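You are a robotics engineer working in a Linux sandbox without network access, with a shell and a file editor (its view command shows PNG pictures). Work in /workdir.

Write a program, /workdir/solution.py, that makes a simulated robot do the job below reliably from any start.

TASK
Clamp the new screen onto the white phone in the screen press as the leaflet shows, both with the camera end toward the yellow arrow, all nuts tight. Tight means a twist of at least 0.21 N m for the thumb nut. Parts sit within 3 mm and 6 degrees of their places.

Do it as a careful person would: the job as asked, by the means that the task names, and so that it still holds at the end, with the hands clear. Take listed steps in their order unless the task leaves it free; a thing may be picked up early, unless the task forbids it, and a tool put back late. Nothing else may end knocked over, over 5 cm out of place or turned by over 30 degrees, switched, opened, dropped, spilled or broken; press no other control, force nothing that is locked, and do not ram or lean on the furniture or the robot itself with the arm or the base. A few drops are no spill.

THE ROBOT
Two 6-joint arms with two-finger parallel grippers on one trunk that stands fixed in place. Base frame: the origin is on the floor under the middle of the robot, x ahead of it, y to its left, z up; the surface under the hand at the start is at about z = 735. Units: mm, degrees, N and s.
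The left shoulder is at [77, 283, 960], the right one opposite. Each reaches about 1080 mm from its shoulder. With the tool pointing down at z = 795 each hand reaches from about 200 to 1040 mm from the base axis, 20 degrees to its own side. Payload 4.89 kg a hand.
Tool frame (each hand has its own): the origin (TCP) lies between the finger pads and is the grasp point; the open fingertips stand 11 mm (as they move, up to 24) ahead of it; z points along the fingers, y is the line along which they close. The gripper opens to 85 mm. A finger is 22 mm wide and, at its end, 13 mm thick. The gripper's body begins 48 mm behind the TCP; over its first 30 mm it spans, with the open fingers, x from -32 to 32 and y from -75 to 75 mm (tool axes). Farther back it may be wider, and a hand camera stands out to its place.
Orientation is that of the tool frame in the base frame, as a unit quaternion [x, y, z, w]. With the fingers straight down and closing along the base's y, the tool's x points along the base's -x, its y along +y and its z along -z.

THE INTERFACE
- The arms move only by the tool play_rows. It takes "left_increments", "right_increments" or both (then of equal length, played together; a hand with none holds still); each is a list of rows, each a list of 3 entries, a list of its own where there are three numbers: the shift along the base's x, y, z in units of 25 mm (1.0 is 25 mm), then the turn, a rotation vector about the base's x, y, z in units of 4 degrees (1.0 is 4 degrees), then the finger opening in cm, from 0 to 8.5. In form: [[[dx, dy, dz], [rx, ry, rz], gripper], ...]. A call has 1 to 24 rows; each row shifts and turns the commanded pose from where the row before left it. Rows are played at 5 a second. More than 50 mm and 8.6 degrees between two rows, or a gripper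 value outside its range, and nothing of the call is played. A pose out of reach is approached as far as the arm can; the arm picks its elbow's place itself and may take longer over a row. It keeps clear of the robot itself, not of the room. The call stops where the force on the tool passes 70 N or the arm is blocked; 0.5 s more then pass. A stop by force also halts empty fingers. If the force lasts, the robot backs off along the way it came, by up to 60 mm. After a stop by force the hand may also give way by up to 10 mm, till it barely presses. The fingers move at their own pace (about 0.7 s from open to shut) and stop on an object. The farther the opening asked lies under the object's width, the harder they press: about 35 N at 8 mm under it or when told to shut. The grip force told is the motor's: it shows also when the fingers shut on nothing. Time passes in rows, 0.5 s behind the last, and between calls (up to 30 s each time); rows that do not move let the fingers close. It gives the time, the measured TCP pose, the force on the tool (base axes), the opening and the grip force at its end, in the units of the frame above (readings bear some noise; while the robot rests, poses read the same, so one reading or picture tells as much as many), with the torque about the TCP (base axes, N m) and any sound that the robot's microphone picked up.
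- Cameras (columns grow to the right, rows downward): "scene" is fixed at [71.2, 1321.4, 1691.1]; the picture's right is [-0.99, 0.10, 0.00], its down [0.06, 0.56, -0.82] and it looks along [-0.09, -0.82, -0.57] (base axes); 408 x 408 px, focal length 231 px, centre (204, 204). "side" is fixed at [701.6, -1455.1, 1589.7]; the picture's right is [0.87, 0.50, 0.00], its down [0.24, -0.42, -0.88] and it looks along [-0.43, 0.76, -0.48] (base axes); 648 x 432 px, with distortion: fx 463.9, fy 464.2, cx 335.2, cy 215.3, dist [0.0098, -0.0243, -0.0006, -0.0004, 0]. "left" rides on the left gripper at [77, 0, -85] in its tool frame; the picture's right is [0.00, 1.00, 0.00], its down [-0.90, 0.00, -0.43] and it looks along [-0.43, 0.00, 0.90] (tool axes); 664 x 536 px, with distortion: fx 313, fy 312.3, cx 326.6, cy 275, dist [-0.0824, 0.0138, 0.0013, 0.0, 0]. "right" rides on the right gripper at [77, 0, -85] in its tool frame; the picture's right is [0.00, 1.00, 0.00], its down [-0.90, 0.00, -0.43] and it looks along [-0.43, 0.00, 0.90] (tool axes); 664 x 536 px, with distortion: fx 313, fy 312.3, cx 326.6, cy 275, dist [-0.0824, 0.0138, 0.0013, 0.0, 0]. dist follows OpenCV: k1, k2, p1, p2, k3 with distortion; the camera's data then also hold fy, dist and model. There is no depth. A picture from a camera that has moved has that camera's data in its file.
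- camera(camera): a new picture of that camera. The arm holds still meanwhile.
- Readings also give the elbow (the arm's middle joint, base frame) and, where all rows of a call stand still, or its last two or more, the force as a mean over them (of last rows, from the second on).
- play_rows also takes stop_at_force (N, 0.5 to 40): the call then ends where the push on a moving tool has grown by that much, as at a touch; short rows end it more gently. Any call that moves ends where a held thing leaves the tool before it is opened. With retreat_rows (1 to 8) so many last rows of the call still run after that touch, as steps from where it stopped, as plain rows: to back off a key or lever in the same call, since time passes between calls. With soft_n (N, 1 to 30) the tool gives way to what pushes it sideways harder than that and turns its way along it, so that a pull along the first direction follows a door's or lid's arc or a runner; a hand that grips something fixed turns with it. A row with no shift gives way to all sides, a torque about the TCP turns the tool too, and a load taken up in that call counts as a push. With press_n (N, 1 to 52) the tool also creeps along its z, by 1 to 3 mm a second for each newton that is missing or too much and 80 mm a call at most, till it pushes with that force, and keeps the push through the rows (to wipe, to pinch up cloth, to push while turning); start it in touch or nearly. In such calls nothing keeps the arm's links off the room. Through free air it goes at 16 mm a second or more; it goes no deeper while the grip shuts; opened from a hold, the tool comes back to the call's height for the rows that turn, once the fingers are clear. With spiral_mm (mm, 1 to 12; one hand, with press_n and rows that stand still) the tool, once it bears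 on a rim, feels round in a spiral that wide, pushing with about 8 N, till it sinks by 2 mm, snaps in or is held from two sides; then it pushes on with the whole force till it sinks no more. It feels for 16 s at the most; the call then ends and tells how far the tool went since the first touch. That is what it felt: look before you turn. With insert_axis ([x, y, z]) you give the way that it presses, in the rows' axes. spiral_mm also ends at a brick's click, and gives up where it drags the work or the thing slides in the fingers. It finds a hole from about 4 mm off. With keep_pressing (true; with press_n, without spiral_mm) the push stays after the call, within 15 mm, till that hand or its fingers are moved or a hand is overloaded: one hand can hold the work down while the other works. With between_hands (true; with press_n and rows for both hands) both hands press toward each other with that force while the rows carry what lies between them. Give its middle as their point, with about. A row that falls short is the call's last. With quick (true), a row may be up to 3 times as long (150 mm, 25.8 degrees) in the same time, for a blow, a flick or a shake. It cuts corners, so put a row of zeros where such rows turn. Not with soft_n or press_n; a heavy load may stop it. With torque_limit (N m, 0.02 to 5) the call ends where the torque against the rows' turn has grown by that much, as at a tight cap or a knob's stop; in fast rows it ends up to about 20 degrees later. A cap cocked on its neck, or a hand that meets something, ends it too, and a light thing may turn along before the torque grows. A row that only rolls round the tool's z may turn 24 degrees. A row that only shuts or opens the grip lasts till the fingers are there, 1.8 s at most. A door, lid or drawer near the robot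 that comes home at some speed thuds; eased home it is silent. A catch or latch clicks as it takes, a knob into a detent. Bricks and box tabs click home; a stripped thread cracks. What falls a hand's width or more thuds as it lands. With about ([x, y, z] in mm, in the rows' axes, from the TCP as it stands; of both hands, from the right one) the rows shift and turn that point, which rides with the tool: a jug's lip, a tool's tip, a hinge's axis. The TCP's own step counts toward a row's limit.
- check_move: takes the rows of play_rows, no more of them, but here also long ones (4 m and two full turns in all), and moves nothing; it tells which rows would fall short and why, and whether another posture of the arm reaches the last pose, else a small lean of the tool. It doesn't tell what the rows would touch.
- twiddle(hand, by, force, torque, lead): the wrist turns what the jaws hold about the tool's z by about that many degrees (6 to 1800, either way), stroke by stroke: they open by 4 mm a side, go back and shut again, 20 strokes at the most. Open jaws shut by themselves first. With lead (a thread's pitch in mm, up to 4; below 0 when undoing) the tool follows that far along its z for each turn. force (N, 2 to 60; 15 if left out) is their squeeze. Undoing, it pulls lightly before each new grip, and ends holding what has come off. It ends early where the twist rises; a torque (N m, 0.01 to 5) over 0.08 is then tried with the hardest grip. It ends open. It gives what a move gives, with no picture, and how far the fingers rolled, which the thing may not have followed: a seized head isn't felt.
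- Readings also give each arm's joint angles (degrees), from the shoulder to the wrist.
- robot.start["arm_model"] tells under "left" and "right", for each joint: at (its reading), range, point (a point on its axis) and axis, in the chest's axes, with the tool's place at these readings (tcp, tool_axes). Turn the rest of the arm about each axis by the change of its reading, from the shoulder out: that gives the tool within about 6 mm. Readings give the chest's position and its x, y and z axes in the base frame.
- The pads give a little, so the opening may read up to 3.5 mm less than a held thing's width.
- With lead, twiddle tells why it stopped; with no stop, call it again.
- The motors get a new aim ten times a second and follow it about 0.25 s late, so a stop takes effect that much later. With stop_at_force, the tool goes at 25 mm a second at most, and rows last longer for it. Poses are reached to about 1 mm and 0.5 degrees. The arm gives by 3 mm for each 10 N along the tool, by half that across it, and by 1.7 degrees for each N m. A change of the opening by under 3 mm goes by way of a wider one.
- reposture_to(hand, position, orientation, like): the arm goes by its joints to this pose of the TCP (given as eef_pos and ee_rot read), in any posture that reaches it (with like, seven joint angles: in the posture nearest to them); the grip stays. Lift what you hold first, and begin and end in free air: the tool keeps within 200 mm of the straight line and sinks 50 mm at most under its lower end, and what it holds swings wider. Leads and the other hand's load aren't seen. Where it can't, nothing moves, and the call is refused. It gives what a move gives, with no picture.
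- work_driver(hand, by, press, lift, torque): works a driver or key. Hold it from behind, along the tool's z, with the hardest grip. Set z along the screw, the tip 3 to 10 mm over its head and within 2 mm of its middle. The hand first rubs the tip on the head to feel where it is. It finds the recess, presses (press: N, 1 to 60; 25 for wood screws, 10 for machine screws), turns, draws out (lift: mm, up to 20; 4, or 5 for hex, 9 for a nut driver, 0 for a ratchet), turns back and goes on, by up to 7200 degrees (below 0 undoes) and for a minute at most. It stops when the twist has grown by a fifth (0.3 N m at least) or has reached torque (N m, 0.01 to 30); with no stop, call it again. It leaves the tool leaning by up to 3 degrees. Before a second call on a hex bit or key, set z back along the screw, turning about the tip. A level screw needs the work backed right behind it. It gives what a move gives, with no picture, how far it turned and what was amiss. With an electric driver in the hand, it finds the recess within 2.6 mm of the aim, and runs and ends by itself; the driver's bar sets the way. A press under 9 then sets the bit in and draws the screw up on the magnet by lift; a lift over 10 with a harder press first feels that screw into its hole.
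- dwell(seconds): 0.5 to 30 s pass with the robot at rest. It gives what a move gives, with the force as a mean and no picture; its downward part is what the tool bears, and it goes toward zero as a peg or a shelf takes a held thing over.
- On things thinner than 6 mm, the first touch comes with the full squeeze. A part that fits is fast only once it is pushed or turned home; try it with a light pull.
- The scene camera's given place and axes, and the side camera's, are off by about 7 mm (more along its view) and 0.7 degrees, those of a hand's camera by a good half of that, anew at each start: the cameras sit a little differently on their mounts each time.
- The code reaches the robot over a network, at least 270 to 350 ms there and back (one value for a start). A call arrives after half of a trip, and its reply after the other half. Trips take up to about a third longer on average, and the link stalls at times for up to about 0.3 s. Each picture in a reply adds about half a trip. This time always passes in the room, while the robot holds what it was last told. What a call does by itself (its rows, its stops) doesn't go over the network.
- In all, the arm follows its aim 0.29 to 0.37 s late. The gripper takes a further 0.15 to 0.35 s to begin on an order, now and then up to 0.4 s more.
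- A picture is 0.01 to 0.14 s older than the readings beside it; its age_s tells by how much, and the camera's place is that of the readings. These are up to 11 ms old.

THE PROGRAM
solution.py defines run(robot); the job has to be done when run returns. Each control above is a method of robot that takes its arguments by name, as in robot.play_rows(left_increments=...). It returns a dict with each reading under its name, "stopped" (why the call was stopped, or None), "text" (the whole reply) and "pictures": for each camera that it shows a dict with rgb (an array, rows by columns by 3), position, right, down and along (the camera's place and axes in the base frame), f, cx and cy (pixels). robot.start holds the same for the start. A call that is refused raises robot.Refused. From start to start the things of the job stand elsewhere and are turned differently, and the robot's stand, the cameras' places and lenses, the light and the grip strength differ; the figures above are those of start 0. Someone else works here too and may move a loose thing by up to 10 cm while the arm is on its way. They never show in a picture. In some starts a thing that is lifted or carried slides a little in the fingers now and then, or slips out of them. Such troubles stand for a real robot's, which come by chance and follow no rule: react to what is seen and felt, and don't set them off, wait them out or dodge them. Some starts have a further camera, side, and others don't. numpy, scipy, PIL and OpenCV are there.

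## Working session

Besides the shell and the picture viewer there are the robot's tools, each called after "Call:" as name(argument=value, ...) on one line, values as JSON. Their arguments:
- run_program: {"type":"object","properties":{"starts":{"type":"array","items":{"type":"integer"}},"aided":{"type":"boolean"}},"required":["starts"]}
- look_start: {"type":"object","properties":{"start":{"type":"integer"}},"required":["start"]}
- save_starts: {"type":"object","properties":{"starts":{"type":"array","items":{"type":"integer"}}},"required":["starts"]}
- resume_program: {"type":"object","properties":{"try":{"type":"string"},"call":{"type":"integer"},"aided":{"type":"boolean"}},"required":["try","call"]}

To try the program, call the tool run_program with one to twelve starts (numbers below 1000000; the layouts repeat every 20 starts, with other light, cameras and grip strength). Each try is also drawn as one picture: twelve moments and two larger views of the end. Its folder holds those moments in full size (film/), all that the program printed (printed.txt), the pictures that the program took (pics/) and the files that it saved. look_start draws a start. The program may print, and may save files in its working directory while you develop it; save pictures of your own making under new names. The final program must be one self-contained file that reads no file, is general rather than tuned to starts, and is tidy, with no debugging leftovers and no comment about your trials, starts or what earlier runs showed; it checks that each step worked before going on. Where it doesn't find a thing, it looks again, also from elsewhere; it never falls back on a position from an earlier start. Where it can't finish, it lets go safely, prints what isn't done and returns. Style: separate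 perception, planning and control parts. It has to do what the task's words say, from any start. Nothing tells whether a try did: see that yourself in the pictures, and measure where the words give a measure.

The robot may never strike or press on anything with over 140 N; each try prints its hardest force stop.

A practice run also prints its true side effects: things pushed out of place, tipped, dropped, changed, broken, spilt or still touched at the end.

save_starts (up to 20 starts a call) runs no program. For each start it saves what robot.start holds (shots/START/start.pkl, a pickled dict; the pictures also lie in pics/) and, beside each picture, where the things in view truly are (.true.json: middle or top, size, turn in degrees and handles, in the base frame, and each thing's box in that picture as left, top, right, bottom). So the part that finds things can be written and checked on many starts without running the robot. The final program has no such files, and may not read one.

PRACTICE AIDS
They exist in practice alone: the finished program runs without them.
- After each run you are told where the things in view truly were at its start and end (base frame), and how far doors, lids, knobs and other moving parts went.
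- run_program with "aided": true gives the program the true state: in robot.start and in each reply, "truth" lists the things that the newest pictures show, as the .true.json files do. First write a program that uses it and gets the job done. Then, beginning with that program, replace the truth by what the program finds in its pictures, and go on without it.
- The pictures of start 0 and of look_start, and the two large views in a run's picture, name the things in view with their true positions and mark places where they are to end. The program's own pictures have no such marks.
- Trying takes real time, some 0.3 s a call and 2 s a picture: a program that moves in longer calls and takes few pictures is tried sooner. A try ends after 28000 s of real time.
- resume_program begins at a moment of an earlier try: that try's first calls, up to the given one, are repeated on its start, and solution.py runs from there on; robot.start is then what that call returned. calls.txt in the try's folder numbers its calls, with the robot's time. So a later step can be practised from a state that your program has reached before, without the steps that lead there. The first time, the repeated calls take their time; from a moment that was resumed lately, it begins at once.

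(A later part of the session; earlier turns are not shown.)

```bash
cd /workdir/dev/src; cat 10_geometry.py 20_things.py 30_view.py
```

```text
import functools
import itertools
import re

import cv2
import numpy as np
from scipy.spatial.transform import Rotation

# =============================================================================
# Geometry (millimetres and degrees throughout)
# =============================================================================

UP = np.array([0.0, 0.0, 1.0])
POINTING_DOWN = np.diag([-1.0, 1.0, -1.0])
HALF_TURN = (0, 0, 0, 0, 0, 180)


def turn(rotation_vector):
    return Rotation.from_rotvec(rotation_vector, degrees=True).as_matrix()


def turn_vector(matrix):
    return Rotation.from_matrix(matrix).as_rotvec(degrees=True)


def wrap(angle, period=360.0):
    return (angle + period / 2) % period - period / 2


def downward(yaw, pitch=0.0):
    """Tool axes with the fingers down and the camera looking toward the heading `yaw`."""
    return turn([0, 0, yaw]) @ turn([0, pitch, 0]) @ POINTING_DOWN


class Pose:
    """A rigid placement: axes R and origin p."""

    def __init__(self, R=None, p=(0, 0, 0)):
        self.R = np.eye(3) if R is None else np.array(R, float)
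        self.p = np.array(p, float)

    @classmethod
    def level(cls, x, y, z, yaw=0.0):
        return cls(turn([0, 0, yaw]), (x, y, z))

    def __matmul__(self, other):
        return Pose(self.R @ other.R, self.apply(other.p))

    def apply(self, points):
        return np.asarray(points, float) @ self.R.T + self.p

    def inverse(self):
        return Pose(self.R.T, -self.R.T @ self.p)

    def shifted(self, shift):
        return Pose(self.R, self.p + shift)

    def at_height(self, z):
        return Pose(self.R, (self.p[0], self.p[1], z))

    def raised(self, height):
        return self.shifted(height * UP)

    def advanced(self, distance):
        """Shifted along its own z."""
        return self.shifted(distance * self.R[:, 2])

    def levelled(self):
        return Pose.level(*self.p, self.yaw)

    def nudged(self, step):
        """Shifted along and turned about its own axes."""
        return self @ Pose(turn(step[3:]), step[:3])

    def gap_to(self, other):
        """Distance and angle to another pose."""
        return np.linalg.norm(other.p - self.p), np.linalg.norm(turn_vector(self.R.T @ other.R))

    @property
    def yaw(self):
        return np.degrees(np.arctan2(self.R[1, 0], self.R[0, 0]))

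    @property
    def heading(self):
        """Of a tool that points down: where its camera looks."""
        return wrap(self.yaw + 180)

    @property
    def tilt(self):
        return np.degrees(np.arccos(min(1.0, abs(self.R[2, 2]))))


def rounded_box(length, width, radius, centre=(0.0, 0.0)):
    """Anticlockwise outline of a rectangle with round corners."""
    corners = []
    for k, (sx, sy) in enumerate([(1, 1), (-1, 1), (-1, -1), (1, -1)]):
        angles = np.radians(90 * k + np.linspace(0, 90, 5 if radius else 1))
        middle = [sx * (length / 2 - radius), sy * (width / 2 - radius)]
        corners.append(middle + radius * np.c_[np.cos(angles), np.sin(angles)])
    return np.vstack(corners) + centre


def circle(radius, centre=(0.0, 0.0), sides=24):
    angles = (np.arange(sides) + 0.5) * 2 * np.pi / sides
    return radius / np.cos(np.pi / sides) * np.c_[np.cos(angles), np.sin(angles)] + centre


def lifted(outline, z):
    return np.c_[outline, np.full(len(outline), float(z))]


def lookup(cells, layer):
    """A raster's values at (column, row) places; beyond the raster those of its border."""
    columns = np.clip(np.rint(cells[..., 0]).astype(int), 0, layer.shape[1] - 1)
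    return layer[np.clip(np.rint(cells[..., 1]).astype(int), 0, layer.shape[0] - 1), columns]


# =============================================================================
# What the things and the gripper look like
#
# A thing's frame has its origin in the middle of its top face, z up and x along
# its length: toward the camera end of phone and screen, toward the press's arrow.
# =============================================================================

ALWAYS, WALL_HIDDEN, WALL_SEEN = 0, -1, 1
BRIGHTER, EITHER, DARKER = 1, 0, -1
HOLE = "hole"


def edge_points(outline, z=0.0, inside=EITHER, when=ALWAYS, spacing=3.0, closed=True):
    """Rows of (point, outward normal, brightness inside, when it shows) along an outline."""
    outline = np.asarray(outline, float)
    ends = np.roll(outline, -1, axis=0) if closed else outline[1:]
    rows = []
    for a, b in zip(outline, ends):
        length = np.linalg.norm(b - a)
        along = (b - a) / length
        count = max(1, int(length / spacing))
        for share in (np.arange(count) + 0.5) / count:
            rows.append([*(a + share * (b - a)), z, along[1], -along[0], 0.0, inside, when])
    return np.array(rows)


def patch(x0, x1, y0, y1):
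    return rounded_box(x1 - x0, y1 - y0, 0, ((x0 + x1) / 2, (y0 + y1) / 2))


def within(outline, points):
    """How deep each point lies inside a convex anticlockwise outline; below 0 is outside."""
    sides = np.roll(outline, -1, axis=0) - outline
    inward = sides[:, ::-1] * [-1, 1] / np.linalg.norm(sides, axis=1, keepdims=True)
    return ((points[..., None, :2] - outline) * inward).sum(-1).min(-1)


def spread_over(half_size, step):
    return np.array(list(itertools.product(*[np.arange(-half, half, step) for half in half_size])))


def colour_patches(paint):
    """Sample points, colour and weight for each painted area; a weight below 0 marks
    where the rim's colour must not show: in the holes and in a ring around the thing."""
    outline, rim = paint[0]
    rim = "bright brass" if rim == "brass" else rim     # the wall of a nut's bore is dull brass
    half = outline.max(0) + 8
    points = spread_over(half, np.sqrt(half.prod()) / 24)
    depths = [within(area, points) for area, _ in paint]
    areas = [np.all([depths[k] > 1.5] + [depth < -1.5 for depth in depths[k + 1:]], axis=0) for k in range(len(paint))]
    holes = [area for area, (_, colour) in zip(areas, paint) if colour == HOLE]
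    patches = [(area, colour, 1.0) for area, (_, colour) in zip(areas, paint) if colour not in (None, HOLE)]
    patches += [(np.any(holes, axis=0), rim, -1.0)] if holes else []
    patches += [((depths[0] < -3.5) & (depths[0] > -7), rim, -0.4 if holes else -1.0)]
    shuffle = np.random.default_rng(0).permutation
    return [(shuffle(points[area])[:60], colour, weight) for area, colour, weight in patches]


class Shape:
    """An upright prism under its top face."""

    def __init__(self, outline, height):
        self.outline, self.height = outline, height
        self.length, self.width = np.ptp(outline, axis=0)

    def body(self, pose, margin=0.0):
        """Corner points of its volume, those of the top face first."""
        outline = self.outline * (1 + 2 * margin / np.array([self.length, self.width]))
        return pose.apply(np.vstack([lifted(outline, 0), lifted(outline, -self.height)]))


class Kind(Shape):
    """Shape and looks of one kind of thing. `paint` lists (outline, colour) of its face, each over the ones
    before. `back` is the kind that it looks like from the other side, unless either side may be up. `steps` are
    the prisms that it is made of, from the face on."""

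    def __init__(self, name, height, paint, edges, symmetry, count=1, back=None, steps=None):
        super().__init__(paint[0][0], height)
        self.name, self.count = name, count
        self.paint, self.back, self.steps = paint, back, steps or [self]
        self.patches = colour_patches(paint)
        self.edges = np.vstack(edges)
        self.symmetry = symmetry        # the turn after which it looks the same
        self.is_round = symmetry < 90

    def skin(self):
        """Places, normals and colours of points spread evenly over the surface, in random order."""
        def colour_at(place, paint):
            return next((colour for area, colour in paint[::-1] if within(area, place) > 0), rim)

        def is_buried(point):
            return any(0 < top - point[2] < step.height and within(step.outline, point) > 0 for step, top in steps)

        random, rim, spots = np.random.default_rng(0), self.paint[0][1], []
        steps = list(zip(self.steps, np.cumsum([0] + [-step.height for step in self.steps])))
        spacing = np.sqrt(self.length * self.width + (self.length + self.width) * self.height) / 20
        for step, top in steps:
            places = spread_over(step.outline.max(0), spacing)
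            places += random.uniform(0, spacing, places.shape)
            for place in places[within(step.outline, places) > 0]:
                spots.append(((*place, top), UP, colour_at(place, self.paint)))
                spots.append(((*place, top - step.height), -UP, colour_at(place, (self.back or self).paint)))
            for row in edge_points(step.outline, spacing=spacing ** 2 / step.height):
                spots.append(((*row[:2], top - random.uniform(0, step.height)), row[3:6], rim))
        spots = [(place, normal, colour) for place, normal, colour in spots if not is_buried(place + 0.1 * normal)]
        random.shuffle(spots)
        return [np.array(column) for column in zip(*spots)]


STUD, STUDS = Shape(circle(4, sides=8), 61.0), [(36, 46), (-36, -46), (36, -46), (-36, 46)]
GUIDE, GUIDES = Shape(rounded_box(14, 15, 0), 23.0), [(x, y) for x in (59.6, -59.6) for y in (26.1, -26.1)]
RIB, RIBS = Shape(rounded_box(4, 34, 0), 7.0), [(x, y) for x in (69.5, 136.5) for y in (-180, -90, 0, 90, 180)]
THREAD_PITCH, THREAD_ENTRY = 1.25, 5.75      # a nut meets the thread that far above its seat
SCREEN_MARKS = np.array([(52, 14.3), (52, 14.3), (52, -4), (52, 0), (52, 4)])

_slab = rounded_box(124, 58, 8)
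_board, _battery = patch(38.7, 55.2, -23, 23), patch(-38, 29.4, -5, 20.3)
_glass = patch(-44.7, 44.7, -24.8, 24.8)
_bar = rounded_box(113.4, 19.8, 4)
_bar_holes = [circle(4.5, (x, 0), 32) for x in (46, -46)]
_nut, _ring, _bore = circle(13.15, sides=10) @ turn([0, 0, 18])[:2, :2].T, circle(9.5), circle(4.5, sides=20)
_collar, _base, _mat = circle(9), rounded_box(169.4, 129.4, 8), rounded_box(379, 499, 0)
_arrow = np.array([[68.85, -11.35], [83.3, 0], [68.85, 11.35]])
_guides = [np.array([[66.6, 19], [66.6, 33.6], [52.5, 33.6]])[::sx * sy] * (sx, sy)
           for sx in (1, -1) for sy in (1, -1)]

BED = Kind("red bed", 5, [(_slab, "red")], [edge_points(_slab)], 180)
PHONE = Kind("phone", 6, [(_slab, "pale"), (_board, "green"), (_battery, "grey")],
             [edge_points(_slab, 0, BRIGHTER), edge_points(_battery, 0, DARKER),
              edge_points(_board, 0, DARKER)], 360,
             back=Kind("phone's back", 6, [(_slab, "pale")], [edge_points(_slab)], 180))
SCREEN = Kind("screen", 2, [(_slab, "pale"), (_glass, "dark")],
              [edge_points(_slab), edge_points(_glass, 0, DARKER)], 360,
              back=Kind("screen's back", 2, [(_slab, "pale")], [edge_points(_slab)], 180))
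PAD = Kind("yellow pad", 5, [(_slab, "yellow")], [edge_points(_slab)], 180)
PLATE = Kind("pressure plate", 10, [(_slab, "pale"), (_glass, "pale"), (_battery, "pale")],
             [edge_points(_slab, 0, BRIGHTER)], 180)
BAR = Kind("cross bar", 8, [(_bar, "orange")] + [(hole, HOLE) for hole in _bar_holes],
           [edge_points(_bar)] + [edge_points(hole) for hole in _bar_holes], 180, 2)
BUFFER = Kind("buffer", 12, [(_ring, "rubber"), (_bore, HOLE)],
              [edge_points(_ring, 0, EITHER, WALL_HIDDEN), edge_points(_ring, 0, BRIGHTER, WALL_SEEN),
               edge_points(_ring, -12, EITHER, WALL_SEEN), edge_points(_bore, 0, DARKER)], 15, 4)
NUT = Kind("thumb nut", 14, [(_nut, "brass"), (_bore, HOLE)],
           [edge_points(_nut, spacing=2), edge_points(_bore, 0, DARKER)], 36, 4,
           back=Kind("thumb nut's back", 14, [(_nut, "brass"), (_bore, HOLE)],
                     [edge_points(_nut, -5, spacing=2), edge_points(_collar, -5, DARKER, WALL_SEEN),
                      edge_points(_collar, 0, BRIGHTER, WALL_SEEN), edge_points(_bore, 0, DARKER)], 36),
           steps=[Shape(_nut, 9), Shape(_collar, 5)])
PRESS = Kind("press", 14, [(_base, "grey"), (rounded_box(136, 72, 8), None), (_arrow, "yellow")],
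             [edge_points(_base, 0, EITHER, WALL_HIDDEN, 4), edge_points(_arrow, 0, BRIGHTER)]
             + [edge_points(guide, GUIDE.height, BRIGHTER, closed=False) for guide in _guides]
             + [edge_points(circle(3.07, stud, 14), STUD.height, BRIGHTER, WALL_HIDDEN) for stud in STUDS], 360)
MAT = Kind("mat", 2, [(_mat, None)],
           [edge_points(_mat, spacing=12)]
           + [edge_points(RIB.outline + rib, RIB.height, BRIGHTER) for rib in RIBS], 360)
LAYERS = [BED, PHONE, SCREEN, PAD, PLATE]
PARTS = LAYERS + [BAR, BUFFER, NUT]
STEEP = 45.0        # tilted farther, a part stands on edge rather than lies


class Thing:
    """One thing of a kind at a pose; `quality` tells how well the pictures bear that out."""

    def __init__(self, kind, pose, quality=1.0):
        self.kind, self.pose, self.quality = kind, pose, quality

    def body(self, margin=0.0):
        return self.kind.body(self.pose, margin)

    def turned_over(self):
        """The thing in the same space, with its face where its back was."""
        return Thing(self.kind, self.pose.nudged([0, 0, -self.kind.height, 180, 0, 0]), self.quality)

    @property
    def middle(self):
        return self.pose.advanced(-self.kind.height / 2).p

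    @property
    def is_face_down(self):
        return self.pose.R[2, 2] < 0

    @property
    def is_on_edge(self):
        """Whether it stands rather than lies; a nut can also rest aslant on its collar and its rim."""
        return self.pose.tilt > (35.0 if self.kind.is_round else STEEP)

    @property
    def is_overturned(self):
        return self.is_face_down or self.is_on_edge

    @property
    def upper_side(self):
        return (self.turned_over() if self.is_face_down else self).pose

    def footprint(self, margin=0.0):
        return self.kind.body(self.upper_side, margin)[:len(self.kind.outline), :2]

    def top_at(self, points):
        """The height of its upper side's plane over the given places."""
        side = self.upper_side
        return side.p[2] - (points[..., :2] - side.p[:2]) @ side.R[:2, 2] / max(side.R[2, 2], 0.01)

    def overlap(self, other, margin=0.0):
        """Area and middle of the part of the table that both of them stand over."""
        area, corners = cv2.intersectConvexConvex(self.footprint(margin).astype(np.float32),
                                                  other.footprint().astype(np.float32))
        return area, corners.reshape(-1, 2).mean(0) if area > 0 else None


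def clearest(things):
    return max(things, key=lambda thing: thing.quality, default=None)


def standing_on(pose, shape, places):
    """Things of one shape that stand at places given in a frame: ribs on the mat, studs and guides on the press."""
    return [Thing(shape, pose.nudged([x, y, shape.height, 0, 0, 0])) for x, y in places]


def uprights(press):
    return standing_on(press, STUD, STUDS) + standing_on(press, GUIDE, GUIDES)


FULL_OPENING = 85.0
CAMERA_PLACE = np.array([77.0, 0.0, -85.0])     # in the tool frame
CLEAR_SIGHT = np.array([-0.25, 0.0, 0.968])     # toward the middle of what the fingers leave of the picture


def tip_reach(opening):
    """How far the fingertips stand ahead of the TCP; they swing on an arc."""
    return 24.5 - 0.96 * (57 - np.sqrt(57 ** 2 - (opening / 2 - 5.1) ** 2))


def hand_sections(opening):
    """The hand as convex blocks in the tool frame, each a list of (half x, y from, y to, z)."""
    y, tip = opening / 2, tip_reach(opening)
    finger = [[(11, y, y + 7, tip), (11, y, y + 7, tip - 39)],
              [(8, y + 6, y + 13, tip - 3), (13, y + 5, y + 18, tip - 39)],
              [(13, y + 2, y + 18, tip - 39), (10, y + 2, y + 38, tip - 53), (20, 4, 30, -60)],
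              [(13, y + 22, max(y + 41, 70), tip - 54), (15, 35, 78, -75)]]
    blocks = [[(x, side * a, side * b, z) for x, a, b, z in block] for block in finger for side in (1, -1)]
    return blocks + [[(13, -38, 38, -48), (32, -40, 40, -62), (38, -45, 45, -80)]]


def hand_blocks(opening):
    """Corner points of each block of the hand."""
    return [np.array([(sx * x, y, z) for x, a, b, z in block for sx in (1, -1) for y in (a, b)], float)
            for block in hand_sections(opening)]


def hand_points(opening):
    """Points that fill the hand and its camera, to test them against the surroundings."""
    def span(a, b, step):
        return np.linspace(a, b, int(abs(b - a) / step) + 2)

    points = list(itertools.product(span(55, 105, 12), span(-25, 25, 12), [-75]))
    for block in hand_sections(opening):
        for lower, upper in zip(np.array(block), np.array(block[1:])):
            for share in np.linspace(0, 1, 4):
                x, a, b, z = lower + share * (upper - lower)
                step = 7 if z < 10 else 3
                points += itertools.product(span(-x, x, step), span(a, b, step), [z])
    return np.array(points)


@functools.lru_cache(maxsize=None)
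def swept_by_hand(width, opening):
    """The points of the hand both open and closed on a width, with the fingertips at z = 0."""
    return np.vstack([hand_points(w) - tip_reach(w) * UP for w in (opening, width + 2)])


# =============================================================================
# Perception: cameras and model fitting
# =============================================================================

class Mount:
    """How a hand camera really sits: a lever from the TCP and a twist, in its reported axes."""

    SPREAD = np.array([4.0, 4.0, 7.0, 0.4, 0.4, 0.4])

    def __init__(self, picture, tool):
        axes = reported_axes(picture)
        self.nominal = np.r_[axes.T @ (np.array(picture["position"]) - tool.p), 0, 0, 0]
        self.values = self.nominal.copy()
        self.calibrated = False


def reported_axes(picture):
    u, _, vt = np.linalg.svd(np.array([picture["right"], picture["down"], picture["along"]]).T)
    return u @ vt


class View:
    """One picture with the geometry that belongs to it; a fixed camera has no tool."""

    def __init__(self, picture, tool=None, opening=None, mount=None):
        self.image = np.asarray(picture["rgb"])[..., :3].astype(np.float32)
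        self.focal = np.array([picture["f"], picture.get("fy", picture["f"])])
        self.centre = np.array([picture["cx"], picture["cy"]])
        self.distortion = np.array(picture.get("dist", np.zeros(5)), float)
        self.axes, self.tool = reported_axes(picture), tool or Pose()
        self.mount = mount or Mount(picture, self.tool)
        self.colours = {}
        self.free = np.zeros(self.image.shape[:2], bool)
        self.free[3:-3, 3:-3] = True
        if tool:
            self.free = self.without([tool.apply(block) for block in hand_blocks(opening)], 5)

    def camera(self, values=None):
        values = self.mount.values if values is None else values
        return Pose(self.axes @ turn(values[3:]), self.tool.p + self.axes @ values[:3])

    def project(self, points, camera=None):
        """Pixels of base-frame points; points out of sight land far outside the picture."""
        local = (camera or self.camera()).inverse().apply(points)
        depth = np.maximum(local[..., 2], 1.0)
        x, y = local[..., 0] / depth, local[..., 1] / depth
        k1, k2, p1, p2, k3 = self.distortion
        r2 = np.minimum(x * x + y * y, 3.0)
        gain = 1 + r2 * (k1 + r2 * (k2 + r2 * k3))
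        u = x * gain + 2 * p1 * x * y + p2 * (r2 + 2 * x * x)
        v = y * gain + 2 * p2 * x * y + p1 * (r2 + 2 * y * y)
        return np.clip(np.stack([u, v], -1) * self.focal + self.centre, -4000, 4000)

    def covered_by(self, bodies, margin=0):
        """The mask of the pixels that the given convex bodies cover."""
        covered = np.zeros(self.free.shape, np.uint8)
        for body in bodies:
            between = (body[:, None] + body[None]).reshape(-1, 3) / 2
            cv2.fillConvexPoly(covered, cv2.convexHull(self.project(between).round().astype(np.int32)), 1)
        return cv2.dilate(covered, np.ones((2 * margin + 1,) * 2, np.uint8)) > 0

    def without(self, bodies, margin=2):
        """The mask of usable pixels, less those that the given convex bodies cover."""
        return self.free & ~self.covered_by(bodies, margin) if len(bodies) else self.free

    def sample(self, pixels, method=cv2.INTER_LINEAR):
        pixels = pixels.astype(np.float32)
        return cv2.remap(self.image, pixels[..., 0], pixels[..., 1], method)

    def shows(self, pixels, mask=None):
        return lookup(pixels, self.free if mask is None else mask)

    def nearest_edges(self, pixels, normals, inside, reach):
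        """Offset along each normal to the best colour edge, and that edge's strength."""
        steps = np.arange(-reach - 1, reach + 1.01, 0.5)
        line = pixels[:, None] + steps[None, :, None] * normals[:, None]
        across = 0.7 * (normals[:, ::-1] * [1, -1])[:, None]
        profile = sum(self.sample(line + k * across, method=cv2.INTER_CUBIC) for k in (-1, 0, 1)) / 3
        change = profile[:, 2:] - profile[:, :-2]
        strength = np.linalg.norm(change, axis=2) * (change.sum(2) * inside[:, None] <= 0)
        before, here, after = strength[:, :-2], strength[:, 1:-1], strength[:, 2:]
        steps = steps[2:-2]
        merit = np.where((here >= before) & (here > after), here * np.exp(-(steps / reach) ** 2), 0)
        best = (np.arange(len(pixels)), merit.argmax(1))
        bend = np.minimum(before[best] - 2 * here[best] + after[best], -1e-6)
        offset = steps[best[1]] + np.clip(0.25 * (before[best] - after[best]) / bend, -0.25, 0.25)
        return offset, np.where(merit[best] > 0, here[best], 0)


class Match:
    """The edge points of a thing paired with the edges that one view shows."""

    MIN_STRENGTH = 9.0

    def __init__(self, kind, pose, view, mask, reach):
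        camera = view.camera()
        points, outward = pose.apply(kind.edges[:, :3]), kind.edges[:, 3:6] @ pose.R.T
        pixels = view.project(points, camera)
        along = view.project(points + 0.1 * np.cross(pose.R[:, 2], outward), camera) - pixels
        normals = along[:, ::-1] * [-1, 1] / (np.linalg.norm(along, axis=1, keepdims=True) + 1e-9)
        facing = ((camera.p - points) * outward).sum(1)
        expected = view.shows(pixels, mask) & (facing * kind.edges[:, 7] >= 0)
        offset, strength = view.nearest_edges(pixels, normals, kind.edges[:, 6], reach)
        found = expected & (strength > self.MIN_STRENGTH)
        self.view, self.expected, self.found = view, expected, found
        self.points, self.normals = kind.edges[found, :3], normals[found]
        self.targets = (pixels + offset[:, None] * normals)[found]

    def errors(self, pose, mount_values=None):
        pixels = self.view.project(pose.apply(self.points), self.view.camera(mount_values))
        return ((pixels - self.targets) * self.normals).sum(1)

    def agreeing(self, pose):
        """For each edge point, whether the view shows an edge just there."""
        close = self.found.copy()
        close[self.found] = np.abs(self.errors(pose)) < 0.9
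        return close


WIDE, NARROW = (7, 5, 3, 2, 1.5, 1.5), (3, 2, 1.5, 1.5)
LOOSE = (20, 20, 8, 10, 10, 20)
LEVEL = (20, 20, 0.01, 0.01, 0.01, 20)
UPRIGHT = (20, 20, 10, 0.01, 0.01, 20)
NEARLY_LEVEL = (20, 20, 0.2, 1, 1, 20)
STEADY = (1.5, 1.5, 0.1, 0.1, 0.1, 1.5)
SEATED = (1, 1, 0.5, 0.3, 0.3, 2)
ON_THREAD = (0.3, 0.3, 5, 1, 1, 20)


def fit_pose(kind, guess, views, spread=LOOSE, reaches=WIDE, hidden_by=(), mount=None):
    """Refine a pose on the edges in the views; `spread` is how far each of its six
    coordinates may be off. With `mount`, that camera is calibrated along with it.
    The quality of the resulting thing is the share of its edges that the views show."""
    masks = [view.without(hidden_by) for view in views]
    weight = 1 / np.r_[spread, Mount.SPREAD if mount else []]
    state = np.r_[np.zeros(6), mount.values - mount.nominal if mount else []]

    def errors(matches, x):
        pose = guess.nudged(x[:6])
        return np.concatenate([m.errors(pose, mount.nominal + x[6:] if mount else None) for m in matches])

    for reach in reaches:
        matches = [Match(kind, guess.nudged(state[:6]), view, mask, reach) for view, mask in zip(views, masks)]
        error = errors(matches, state)
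        slope = np.array([errors(matches, state + 0.01 * unit) - error for unit in np.eye(len(state))]).T / 0.01
        step = np.zeros(len(state))
        for scale in (1.0, 0.6, 0.4, 0.3, 0.25):
            trust = 1 / (1 + ((error + slope @ step) / (scale * reach)) ** 2)
            step = -np.linalg.solve((slope.T * trust) @ slope + np.diag(weight ** 2),
                                    (slope.T * trust) @ error + weight ** 2 * state)
        state = state + step
        if mount:
            mount.values = mount.nominal + state[6:]
    pose = guess.nudged(state[:6])
    agreeing, expected = np.sum([(m.agreeing(pose).sum(), m.expected.sum()) for m in matches], axis=0)
    return Thing(kind, pose, agreeing / max(expected, 12))
```

```bash
cd /workdir/dev/src; cat 40_find.py
```

```text
# =============================================================================
# Perception: finding the mat and the things on it
# =============================================================================

class Grid:
    """A level grid of points, to lay pictures out as seen from above."""

    def __init__(self, frame, size, step):
        self.frame, self.step = frame, step
        self.half = np.ceil(np.array(size) / 2 / step).astype(int)
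        xs, ys = np.meshgrid(*[np.arange(-n, n + 1) * step for n in self.half])
        self.points = frame.apply(np.stack([xs, ys, np.zeros_like(xs)], -1))
        self.shape = xs.shape

    def cells(self, points):
        """Column and row of base-frame points."""
        return (points[..., :2] - self.frame.p[:2]) @ self.frame.R[:2, :2] / self.step + self.half

    def cover(self, outline):
        mask = np.zeros(self.shape, np.uint8)
        cv2.fillConvexPoly(mask, cv2.convexHull((self.cells(outline) * 16).round().astype(np.int32)), 1, shift=4)
        return mask > 0

    def disc(self, radius):
        return cv2.getStructuringElement(cv2.MORPH_ELLIPSE, (2 * int(round(radius / self.step)) + 1,) * 2)

    def without_specks(self, mask, radius):
        return cv2.morphologyEx(mask.astype(np.uint8), cv2.MORPH_OPEN, self.disc(radius)) > 0


MIN_QUALITY = 0.6       # under this, a sighting is not believed
FAIR_QUALITY = 0.75     # believed, but searched for anew at each look
MAT_COLOUR = np.array([84.0, 140.0, 194.0])
CLIPPED = 245.0
WARM_COLOURS = ("orange", "yellow", "brass", "bright brass")
ANY_HUE = (-60, 300)
COLOURS = {  # ranges of hue, saturation and value, once the light is evened out on the mat
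    "blue": [(180, 232, 0.3, 1, 0.12, 9)],
    "wood": [(12, 45, 0.25, 0.8, 0.25, 9)],
    "red": [(-14, 12, 0.35, 1, 0.45, 9)],
    "orange": [(10, 34, 0.4, 1, 0.6, 9), (25, 50, 0.2, 0.44, 0.82, 9)],       # plain, and with a gleam on it
    "yellow": [(37, 85, 0.2, 1, 0.5, 9)],
    "green": [(90, 170, 0.15, 1, 0.3, 9)],
    "bright brass": [(35, 100, 0.2, 1, 0.5, 9), (*ANY_HUE, 0, 0.25, 0.62, 9)],
    "pale": [(*ANY_HUE, 0, 0.27, 0.6, 9)],
    "grey": [(*ANY_HUE, 0, 0.3, 0.2, 0.62)],
    "rubber": [(*ANY_HUE, 0, 0.35, 0.2, 0.45)],
    "dark": [(*ANY_HUE, 0, 0.4, 0, 0.8)]}
COLOURS["brass"] = COLOURS["bright brass"] + [(36, 70, 0.5, 1, 0.25, 9)]        # it may mirror something dark


def hue_saturation_value(image):
    smooth = cv2.GaussianBlur(image.astype(np.float32), (0, 0), 0.6)
    hue, saturation, value = cv2.split(cv2.cvtColor(smooth / 255, cv2.COLOR_RGB2HSV))
    return np.dstack([(hue + 60) % 360 - 60, saturation, value])


def in_range(channels, limits):
    return cv2.inRange(channels, limits[::2], limits[1::2]) > 0


def mat_pixels(view):
    return in_range(hue_saturation_value(view.image), (198, 228, 0.47, 1, 0.15, 9)) & view.free


def evened_out(view):
    """The picture as it would be in the light in which the mat has its usual colour."""
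    mat = view.image[mat_pixels(view)]
    if len(mat) < 2000:
        return view.image
    unclipped = mat[mat.max(1) < CLIPPED]
    tint = np.median(unclipped if len(unclipped) > 200 else mat, axis=0)
    return view.image * MAT_COLOUR / (tint / tint[1] * np.median(mat[:, 1]))


def colour_mask(view, colour):
    """The pixels of a view that have the named colour. Overexposed, all warm colours look alike."""
    if not view.colours:
        image = evened_out(view)
        channels = hue_saturation_value(image)
        glare = (view.image[..., 0] > CLIPPED) & (view.image[..., 1] > 170) & (image[..., 2] < 0.9 * image[..., 1])
        for name, ranges in COLOURS.items():
            matches = [in_range(channels, limits) for limits in ranges]
            view.colours[name] = np.any(matches + [glare] * (name in WARM_COLOURS), axis=0)
    return view.colours[colour]


def find_mat(views, level):
    """The rough pose of the blue mat, or None."""
    grid = Grid(Pose(p=(600, 0, level)), (1200, 2000), 4.0)
    blue = np.any([lookup(view.project(grid.points), mat_pixels(view)) for view in views], axis=0)
    blue = cv2.morphologyEx(grid.without_specks(blue, 4).astype(np.uint8), cv2.MORPH_CLOSE, grid.disc(30))
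    _, labels, stats, _ = cv2.connectedComponentsWithStats(blue)
    areas = stats[1:, cv2.CC_STAT_AREA] * grid.step ** 2
    if not len(areas) or areas.max() < 150 ** 2:
        return None
    centre, size, yaw = cv2.minAreaRect(grid.points[labels == areas.argmax() + 1][:, :2].astype(np.float32))
    return Pose.level(*centre, level, wrap(yaw + 90 * (size[0] > size[1]), 180))


def fit_mat(guess, press, views, hidden_by):
    """The mat's exact pose, turned so that its ribs are on the half where the press does not stand."""
    if guess.inverse().apply(press.p)[0] > 0:
        guess = guess.nudged(HALF_TURN)
    return fit_pose(MAT, guess, views, LEVEL, (5, 4) + NARROW, hidden_by).pose


class TopView:
    """What several views show on one level plane, as the share of each colour in each cell."""

    def __init__(self, views, frame, size):
        self.views, self.grid, self.maps = views, Grid(frame, size, 2.0), {}
        self.pixels = [view.project(self.grid.points) for view in views]
        self.weights = []
        for view, pixels in zip(views, self.pixels):
            ray = view.camera().p - self.grid.points
            steep = ray[..., 2] / np.linalg.norm(ray, axis=-1)
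            self.weights.append(view.shows(pixels) * steep ** 6)
        self.total = np.sum(self.weights, axis=0)

    def share(self, colour):
        if colour not in self.maps:
            votes = sum(weight * lookup(pixels, colour_mask(view, colour))
                        for view, pixels, weight in zip(self.views, self.pixels, self.weights))
            share = np.where(self.total > 0, votes / (self.total + 1e-9), 0.3).astype(np.float32)
            self.maps[colour] = cv2.GaussianBlur(share, (0, 0), 0.7)
        return self.maps[colour]

    def proposals(self, kind):
        """Poses at which the colours look like this kind of thing, best first."""
        grid, stride, border = self.grid, 1 if kind.width < 40 else 2, int(kind.length / 2)
        painted = np.max([self.share(colour) for _, colour, weight in kind.patches if weight > 0], axis=0)
        reach = max(1, int(kind.width / grid.step / 1.5)) | 1
        seeds = np.argwhere(cv2.blur(painted, (reach, reach))[::stride, ::stride] > 0.45)[:, ::-1] * stride
        strides = np.array([1, grid.shape[1] + 2 * border])
        places = (seeds + border) @ strides
        yaws = [0] if kind.is_round else np.arange(0, kind.symmetry, 5)
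        scores = np.ones((len(yaws), len(seeds)), np.float32)
        for points, colour, weight in kind.patches[::-1]:
            layer = np.pad(self.share(colour), border, constant_values=0.3).ravel()
            for row, yaw in zip(scores, yaws):
                alive = row > 0.45
                offsets = np.rint(points[:32] @ turn([0, 0, yaw])[:2, :2].T / grid.step).astype(int) @ strides
                share = layer[offsets[:, None] + places[alive]].mean(0).clip(0, 1)
                row[alive] *= (share if weight > 0 else 1 + weight * share) ** (1.5 / len(kind.patches))
        off_mat = -within(MAT.outline, (seeds - grid.half) * grid.step)
        scores = (scores > 0.45) * (scores + 0.1 * (off_mat < 25))
        while scores.any():
            best, seed = np.unravel_index(scores.argmax(), scores.shape)
            place = grid.points[seeds[seed, 1], seeds[seed, 0]]
            yield Pose.level(*place, grid.frame.yaw + yaws[best])
            apart = (seeds - seeds[seed]) * grid.step @ turn([0, 0, yaws[best]])[:2, :2]
            scores[:, (abs(apart) < (0.7 * kind.length, 0.7 * kind.width)).all(1)] = 0


def colour_share(colour, points, views, masks):
    """The share of the points that the views show in a colour; None if too few of them are in sight."""
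    hits = []
    for view, mask in zip(views, masks):
        pixels = view.project(points)
        hits.extend(lookup(pixels[view.shows(pixels, mask)], colour_mask(view, colour)))
    return np.mean(hits) if len(hits) > 0.2 * len(points) else None


def colour_score(kind, pose, views, hidden_by=()):
    """The share of sample points with the right colour, in the patch where it is lowest."""
    if kind is PRESS:
        hidden_by = [*hidden_by, *(part.body(1) for part in uprights(pose))]
    masks, shares = [view.without(hidden_by) for view in views], []
    for points, colour, weight in kind.patches:
        share = colour_share(colour, pose.apply(lifted(points, 0)), views, masks)
        if share is not None:
            shares.append(share if weight > 0 else 1 + 0.7 * weight * share)
    return min(shares, default=0.0)


def share_in_sight(thing, view, mask=None):
    return view.shows(view.project(thing.pose.apply(thing.kind.edges[:, :3])), mask).mean()


def screen_faces_forward(pose, views):
    """Whether the screen's lens and slot are at the pose's +x end rather than at the other."""
    def darkness(end):
        contrast = []
        for view in views:
            marks, frame = (view.project(end.apply(lifted(SCREEN_MARKS + (dx, 0), 0))) for dx in (0, 5.5))
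            if view.shows(marks).all() and view.shows(frame).all():
                dark, light = (view.sample(pixels[None])[0].mean() for pixels in (marks, frame))
                contrast.append(1 - dark / max(light, 1))
        return np.mean(contrast) if contrast else 0.15

    return darkness(pose) >= darkness(pose.nudged(HALF_TURN))


def confirm(kind, guess, views, spread, reaches=WIDE, hidden_by=()):
    """The thing fitted from a guess, with a quality from its edges and its colours."""
    views = [view for view in views if share_in_sight(Thing(kind, guess), view) > 0.25]
    if not views:
        return Thing(kind, guess, 0.0)
    fit = fit_pose(kind, guess, views, spread, reaches, hidden_by)
    pose = fit.pose
    if kind is SCREEN and not screen_faces_forward(pose, views):
        pose = pose.nudged(HALF_TURN)
    return Thing(kind, pose, fit.quality * min(1.0, colour_score(kind, pose, views, hidden_by) / 0.7))


def confirm_loose(kind, guess, views, hidden_by):
    """As `confirm`, for a part that may lie aslant on something, or a nut with its collar up."""
    stereo = sum(share_in_sight(Thing(kind, guess), view) > 0.5 for view in views) > 1
    spread = LOOSE if stereo or kind in LAYERS else NEARLY_LEVEL
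    best = confirm(kind, guess, views, spread, WIDE, hidden_by)
    if kind in LAYERS and 0.15 < best.quality < 0.88:
        level = best.pose.levelled()
        for roll, pitch in (12, 0), (-12, 0), (0, 9), (0, -9):
            other = confirm(kind, level.nudged([0, 0, 2, roll, pitch, 0]), views, spread, WIDE, hidden_by)
            if other.quality > best.quality + 0.03:
                best = other
    if kind is NUT and 0.3 < best.quality < 0.85:
        back = confirm(NUT.back, best.pose.levelled().at_height(guess.p[2]), views, spread, WIDE, hidden_by)
        if back.quality > max(best.quality + 0.08, FAIR_QUALITY):
            return Thing(NUT, back.turned_over().pose, FAIR_QUALITY)
    return best


def follow(thing, views, hidden_by):
    """A known thing as new views show it; it keeps its height and slant unless it has moved."""
    steady = confirm(thing.kind, thing.pose, views, STEADY, NARROW, hidden_by)
    if steady.quality > 0.85:
        return steady
    moved = confirm_loose(thing.kind, thing.pose, views, hidden_by)
    if moved.is_face_down or moved.quality > max(steady.quality + 0.05, MIN_QUALITY):
        return moved
    if steady.quality < MIN_QUALITY and colour_score(thing.kind, thing.pose, views, hidden_by) > 0.45:
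        return Thing(thing.kind, thing.pose, MIN_QUALITY)
    return steady


class Silhouette:
    """Finds a part that may lie in any way, as the pose in which it best covers what is strange in the views.
    `backdrops` has two masks for each view: the pixels that look as they would without it, and those that do not."""

    # how many poses go on, how far they are varied, and at how many points they are judged
    STAGES = [(400, 9, 64), (150, 6, 96), (60, 4, 128), (20, 2.5, 256), (8, 1.5, 512), (3, 0.8, 1024)]

    def __init__(self, kind, views, backdrops, floor):
        self.kind, self.views, self.floor = kind, views, floor
        self.random = np.random.default_rng(0)
        points, self.normals, colours = kind.skin
        self.points = points + kind.height / 2 * UP
        colours = np.where(np.isin(colours, (HOLE, "rubber")), "dark", colours)
        names, self.colours = np.unique(colours, return_inverse=True)
        self.evidence = [np.array([self.weigh(colour_mask(view, name), *backdrop) for name in names])
                         for view, backdrop in zip(views, backdrops)]

    @staticmethod
    def weigh(has_colour, usual, strange):
        """From -1 to 1, how far each pixel speaks for a spot of one colour being seen there."""
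        votes = strange * (0.5 + 0.5 * has_colour) - (usual & ~has_colour)
        return cv2.GaussianBlur(votes.astype(np.float32), (0, 0), 1.0)

    def scores(self, axes, middles, count):
        """For many poses at once: the evidence within the outline, and the size of the outline in the views."""
        points = self.points[:count] @ axes.transpose(0, 2, 1) + middles[:, None]
        score, size = -0.02 * np.maximum(0, self.floor - points[..., 2].min(1)), 0.0
        for view, evidence in zip(self.views, self.evidence):
            rays = view.camera().p - middles
            rays = np.einsum("nij,ni->nj", axes, rays / np.linalg.norm(rays, axis=1, keepdims=True))
            facing, pixels = np.maximum(0, rays @ self.normals[:count].T), view.project(points)
            columns, rows = np.moveaxis(np.clip(np.rint(pixels), 0, np.array(view.free.shape[::-1]) - 1), -1, 0)
            score += (facing * evidence[self.colours[:count], rows.astype(int), columns.astype(int)]).mean(1)
            size += (facing * view.shows(pixels)).mean(1)
        return score, size

    def starts(self, mat):
        """Random poses near the places over the mat that look strange from all sides, the best first."""
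        corner = np.array([MAT.length / 2 + 30, MAT.width / 2 + 30, 45])
        places = mat.raised(45).apply(self.random.uniform(-corner, corner, (200000, 3)))
        votes = sum(lookup(view.project(places), evidence.max(0)) for view, evidence in zip(self.views, self.evidence))
        middles = self.random.choice(places[np.argsort(-votes)[:int(4 * self.kind.length)]], 12000)
        middles += self.random.normal(0, np.array([0.12, 0.12, 0.05]) * self.kind.length, middles.shape)
        axes = Rotation.from_quat(self.random.normal(size=(len(middles), 4))).as_matrix()
        order = np.argsort(-self.scores(axes, middles, 64)[0])
        return axes[order], middles[order]

    def improve(self, axes, middles, spread, count):
        """For each pose the best of some random changes of it, sorted from the best on."""
        tries, turning = 120000 // (len(axes) * count) + 2, 120 / np.sqrt(self.kind.length * self.kind.width)
        steps = self.random.normal(0, spread, (tries * len(axes), 6))
        steps[:len(axes)] = 0
        axes = turn(turning * steps[:, :3]) @ np.tile(axes, (tries, 1, 1))
        middles = 0.6 * steps[:, 3:] + np.tile(middles, (tries, 1))
        scores = self.scores(axes, middles, count)[0].reshape(tries, -1)
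        chosen = np.ravel_multi_index((scores.argmax(0), np.arange(scores.shape[1])), scores.shape)
        chosen = chosen[np.argsort(-scores.max(0))]
        return axes[chosen], middles[chosen]

    def search(self, mat):
        """The best fitting thing and its score; its quality is the share of its outline that is borne out."""
        axes, middles = self.starts(mat)
        for keep, spread, count in self.STAGES:
            for _ in range(2):
                axes, middles = self.improve(axes[:keep], middles[:keep], spread, count)
        (score,), (size,) = self.scores(axes[:1], middles[:1], len(self.points))
        pose = Pose(axes[0], middles[0]).advanced(self.kind.height / 2)
        return Thing(self.kind, pose, score / max(size, 0.3)), score


def share_shown_over(thing, other, views):
    """How much of a thing's outline shows where it crosses another thing; None if out of sight."""
    crossing = within(other.footprint(), thing.pose.apply(thing.kind.edges[:, :3])) > 1.5
    matches = [Match(thing.kind, thing.pose, view, view.free, 1.5) for view in views]
    expected = sum(match.expected[crossing].sum() for match in matches)
    return sum(match.agreeing(thing.pose)[crossing].sum() for match in matches) / expected if expected > 3 else None


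def coincide(one, other):
    """Whether two sightings can only be one and the same thing."""
    if one.kind is not other.kind and not (one.kind in LAYERS and other.kind in LAYERS):
        return False
    shared = one.overlap(other)[0] / (one.kind.length * one.kind.width)
    return shared > (0.4 if one.kind is other.kind else 0.8)
```

```bash
cd /workdir/dev/src; cat 45_bench.py
```

```text
class Bench:
    """What is known of the mat, the press, the parts in the press and the loose parts."""

    SEARCH_MARGIN = 80.0

    def __init__(self, mat):
        self.lay_mat(mat)
        self.press = None
        self.loose = []
        self.mounted = []       # posed in the press's frame
        self.views = []         # those of the last update
        self.failures = []      # pairs of a thing and the tool pose at which handling it went wrong

    def lay_mat(self, mat):
        self.mat, self.level = mat, mat.p[2]
        self.grid = Grid(mat.raised(5), (MAT.length + 300, MAT.width + 300), 1.5)
        self.unexplained = np.zeros(self.grid.shape, bool)          # on the mat
        self.clutter = ~self.grid.cover(MAT.body(mat, 15))          # around it, where no bare table was seen

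    def ribs(self):
        return standing_on(self.mat, RIB, RIBS)

    def press_parts(self):
        return [Thing(PRESS, self.press)] + uprights(self.press)

    def stud_bodies(self):
        return [stud.body() for stud in standing_on(self.press, STUD, STUDS)]

    def placed(self, seat):
        """A thing given in the press's frame, in the base frame."""
        return Thing(seat.kind, self.press @ seat.pose)

    def stack(self):
        return [self.placed(seat) for seat in self.mounted]

    def stack_bodies(self):
        return [thing.body(0.5) for thing in self.stack()]

    def of_kind(self, kind):
        return [thing for thing in self.loose if thing.kind is kind]

    def missing(self):
        known = [thing.kind for thing in self.loose + self.mounted]
        return [kind for kind in PARTS if known.count(kind) < kind.count]

    def next_of_kind(self, kind):
        """The loose parts to choose from; one that fell on the stack has to go first."""
        stack, parts = Thing(BED, self.press), self.of_kind(kind)
        return [part for part in parts if part.overlap(stack)[0] > 0] or parts

    def failures_at(self, thing):
        return [tool for missed, tool in self.failures
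                if missed.kind is thing.kind and np.linalg.norm(missed.pose.p - thing.pose.p) < thing.kind.width / 2]

    def top_view(self, views, height):
        size = np.array([MAT.length, MAT.width]) + 2 * self.SEARCH_MARGIN
        return TopView(views, self.mat.raised(height), size)

    def measure_press(self, views, hidden_by=()):
        """Follow the press in new views; tells whether it stands where it was."""
        hidden_by = list(hidden_by) + self.stack_bodies()
        seen = fit_pose(PRESS, self.press, views, LEVEL, NARROW, hidden_by)
        if seen.quality < 0.7:
            seen = clearest([seen, confirm(PRESS, self.press, views, LEVEL, (10,) + WIDE, hidden_by)])
        if seen.quality > 0.5:
            self.press = seen.pose
        return seen.quality > 0.5

    def find_press(self, views):
        """Search the views for the press; tells whether it is there."""
        if self.press and self.measure_press(views):
            return True
        found = [confirm(PRESS, guess, views, LEVEL if self.mounted else UPRIGHT, (12, 9) + WIDE)
                 for guess in itertools.islice(self.top_view(views, PRESS.height).proposals(PRESS), 4)]
        best = clearest(found)
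        if best is None or best.quality < 0.3:
            return False
        self.press = best.pose
        return True

    def calibrate(self, mount, views):
        """Fit a hand camera's mount and the press to each other; tells whether they agree."""
        tries, hidden_by = [], self.stack_bodies()
        for depth in 0, 7, -7, 14, -14:
            mount.values = mount.nominal + [0, 0, depth, 0, 0, 0]
            guess = fit_pose(PRESS, self.press, views, UPRIGHT, (12, 9) + WIDE, hidden_by).pose
            tries.append((fit_pose(PRESS, guess, views, UPRIGHT, (14, 10) + WIDE, hidden_by, mount), mount.values))
            if tries[-1][0].quality > 0.92:
                break
        seen, mount.values = max(tries, key=lambda pair: pair[0].quality)
        self.press, mount.calibrated = seen.pose.levelled(), seen.quality > 0.8
        return mount.calibrated

    def measure_mat(self, views):
        """Place the mat exactly, level with the foot of the press."""
        guess = find_mat(views, self.press.p[2] - PRESS.height) or self.mat
        self.lay_mat(fit_mat(guess, self.press, views, [thing.body(1) for thing in self.press_parts() + self.loose]))

    def update(self, views):
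        """Find the parts that lie flat on the mat; others, and those out of sight, stay as they are known."""
        in_sight = [thing for thing in self.loose
                    if not thing.is_overturned and any(self.in_sight(thing, view) for view in views)]
        unseen = [thing for thing in self.loose if thing not in in_sight]
        found = [follow(thing, views, self.stud_bodies()) for thing in in_sight]
        top_view = self.top_view(views, 10.0)
        for kind in PARTS:
            found += self.search(kind, top_view, self.distinct(found, unseen) + self.stack())
        self.loose = [self.grounded(thing) for thing in self.distinct(found, unseen)]
        self.views = views
        self.mark_unexplained(views)

    def find_lost(self):
        """Search the last views for missing parts, which may stand on edge, lie face down or lie on the press."""
        while self.missing():
            backdrops = [self.backdrop(view) for view in self.views]
            found = [Silhouette(kind, self.views, backdrops, self.level).search(self.mat) for kind in self.missing()]
            found.sort(key=lambda pair: -pair[1] * pair[0].kind.length * pair[0].kind.width)
            thing = next(filter(None, (self.checked(thing) for thing, _ in found)), None)
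            if thing is None:
                return
            self.loose.append(thing)
            self.mark_unexplained(self.views)

    def checked(self, silhouette):
        """The part that a silhouette stands for, or None; one that lies flat has to show its edges too."""
        kind, side = silhouette.kind, silhouette.upper_side
        if not silhouette.is_on_edge and silhouette.quality > 0.2:
            seen = confirm_loose(kind, side, self.views, self.stud_bodies())
            if kind.back and seen.quality < 0.8:
                back = confirm_loose(kind.back, side, self.views, self.stud_bodies())
                seen = clearest([seen, Thing(kind, back.turned_over().pose, min(back.quality, FAIR_QUALITY))])
            is_new = not any(coincide(seen, other) for other in self.of_kind(kind))
            return seen if seen.quality >= MIN_QUALITY and is_new else None
        return Thing(kind, silhouette.pose if kind.back else side, MIN_QUALITY) if silhouette.quality > 0.4 else None

    def in_sight(self, thing, view):
        beside_press = thing.overlap(Thing(PRESS, self.press))[0] == 0
        blockers = [part.body() for part in self.press_parts() + self.stack()] if beside_press else []
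        return share_in_sight(thing, view, view.without(blockers, 0)) > 0.7

    def search(self, kind, top_view, known):
        """Sightings of a kind beside the press, beyond those that are clearly known, until there are enough."""
        def is_new(guess):
            on_press = within(Thing(PRESS, self.press).footprint(), guess.p) > 0
            return not on_press and not any(coincide(Thing(kind, guess), thing) for thing in clear)

        clear, found = [thing for thing in known if thing.quality > 0.8], []
        guesses = filter(is_new, top_view.proposals(kind))
        while sum(thing.kind is kind for thing in clear) < kind.count and len(found) < 3 * kind.count + 1:
            guess = next(guesses, None)
            if guess is None:
                break
            if kind not in LAYERS:
                guess = guess.at_height(self.level + kind.height)
            seen = confirm_loose(kind, guess, top_view.views, self.stud_bodies())
            seen.quality *= any(share_in_sight(seen, view) > 0.6 for view in top_view.views)
            found.append(seen)
            if seen.quality > 0.8 and not any(coincide(seen, thing) for thing in clear):
                clear.append(seen)
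        return found

    def backdrop(self, view):
        """The pixels of a view that look as the known things would make them look, and those that do not."""
        layers = [thing for thing in self.stack() if thing.kind in LAYERS]
        on_mat, on_stack = view.covered_by([MAT.body(self.mat, -3)]), view.covered_by([t.body(1) for t in layers], 1)
        on_press = view.covered_by([PRESS.body(self.press, 1)])
        usual = (colour_mask(view, "blue") | colour_mask(view, "wood") & ~on_mat
                 | on_press & colour_mask(view, "dark") & ~colour_mask(view, "pale"))
        predictable = on_mat & ~on_stack
        for outline, colour in layers[-1].kind.paint if layers else []:
            painted = view.covered_by([layers[-1].pose.apply(lifted(outline, 0))])
            usual, predictable = np.where(painted, colour_mask(view, colour), usual), predictable | painted
        others = [thing.body(1) for thing in uprights(self.press) + self.loose + self.stack()[len(layers):]]
        shown = view.without(others + [self.press.apply(lifted(PRESS.paint[-1][0], 0))], 1)
        strange = cv2.morphologyEx((predictable & ~usual).astype(np.uint8), cv2.MORPH_OPEN, np.ones((5, 5)))
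        dark_fringe = cv2.dilate(strange * colour_mask(view, "dark"), np.ones((3, 3)))      # blue bleeds into it
        return shown & usual & (dark_fringe == 0), shown & (strange > 0)

    def distinct(self, found, unseen):
        """The best sightings, with no thing twice and no more of a kind than there are."""
        found = [thing for thing in found if thing.quality >= MIN_QUALITY and not thing.is_on_edge]
        found, kept = sorted(found, key=lambda thing: -thing.quality), []
        for thing in sorted(found + unseen, key=lambda thing: thing.quality < FAIR_QUALITY):
            rivals = kept + [part for part in self.stack() if part.kind is thing.kind]
            if sum(other.kind is thing.kind for other in rivals) < thing.kind.count:
                if not any(coincide(thing, other) for other in rivals):
                    kept.append(thing)
        return kept

    def grounded(self, thing):
        """The thing, raised if it was measured as sunk into the mat or the table."""
        floor = self.level - MAT.height * (within(MAT.body(self.mat)[:4, :2], thing.pose.p) < 0)
        sunk = floor + thing.kind.height / 2 - thing.middle[2]
        return Thing(thing.kind, thing.pose.raised(max(0.0, sunk)), thing.quality)

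    def mark_unexplained(self, views):
        """Note where the mat and the table are covered by something that is none of the known things."""
        grid, known = self.grid, [thing.body(1.5) for thing in self.loose + self.stack() + self.press_parts()]
        seen, blue, wood = np.zeros((3, *grid.shape), bool)
        for view in views:
            pixels = view.project(grid.points)
            shown = view.shows(pixels, view.without(known))
            seen |= shown
            blue |= shown & lookup(pixels, colour_mask(view, "blue"))
            wood |= shown & lookup(pixels, colour_mask(view, "wood"))
        vacant = ~np.any([grid.cover(body) for body in known], axis=0)
        strange = np.where(seen, ~blue, self.unexplained) & grid.cover(MAT.body(self.mat, -6))
        self.unexplained = grid.without_specks(strange & vacant, 1.5)
        self.clutter = grid.without_specks(self.clutter & ~wood & vacant, 8)

    def lies_on(self, upper, lower):
        """Whether one thing rests on another: by whose outline shows there, else by their heights."""
        area, middle = lower.overlap(upper)
        if upper is lower or area < 2:
            return False
        if upper.is_on_edge or lower.is_on_edge:
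            return upper.pose.tilt > lower.pose.tilt
        shown = share_shown_over(upper, lower, self.views), share_shown_over(lower, upper, self.views)
        if None not in shown and abs(shown[0] - shown[1]) > 0.3:
            return shown[0] > shown[1]
        return upper.top_at(middle) > lower.top_at(middle)

    def covers(self, thing):
        return [other for other in self.loose if self.lies_on(other, thing)]

    def seen_in(self, seat, views):
        """The part that the views show in a seat, or None; a nut may stand anywhere on its stud."""
        kind, place = seat.kind, self.placed(seat).pose
        hidden_by = [part.body() for part in uprights(self.press)] if kind in LAYERS else self.stud_bodies()
        if kind is BUFFER:      # black on dark grey, it shows best by hiding the bar under it
            foot = place.apply(lifted(kind.patches[0][0], -kind.height))
            hidden = colour_share("dark", foot, views, [view.without(hidden_by) for view in views]) or 0.0
            return Thing(kind, place, hidden) if hidden > 0.6 else None
        if kind is NUT:
            guesses = [place.nudged([0, 0, z, 0, 0, yaw]) for z in (0, 6, 12) for yaw in (0, 18)]
            spread, highest = ON_THREAD, 16.0
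        else:
            guesses, spread, highest = [place], SEATED, 3.0
        seen = clearest(confirm(kind, guess, views, spread, WIDE[1:], hidden_by) for guess in guesses)
        offset = place.inverse() @ seen.pose
        in_line = kind.is_round or (abs(wrap(offset.yaw, kind.symmetry)) < 4 and offset.tilt < 4)
        in_place = np.linalg.norm(offset.p[:2]) < 2.5 and -4 < offset.p[2] < highest
        return seen if seen.quality > 0.5 and in_line and in_place else None

    def mount(self, seat):
        if seat not in self.mounted:
            self.mounted.append(seat)
        self.loose = [thing for thing in self.loose if not coincide(thing, self.placed(seat))]
```

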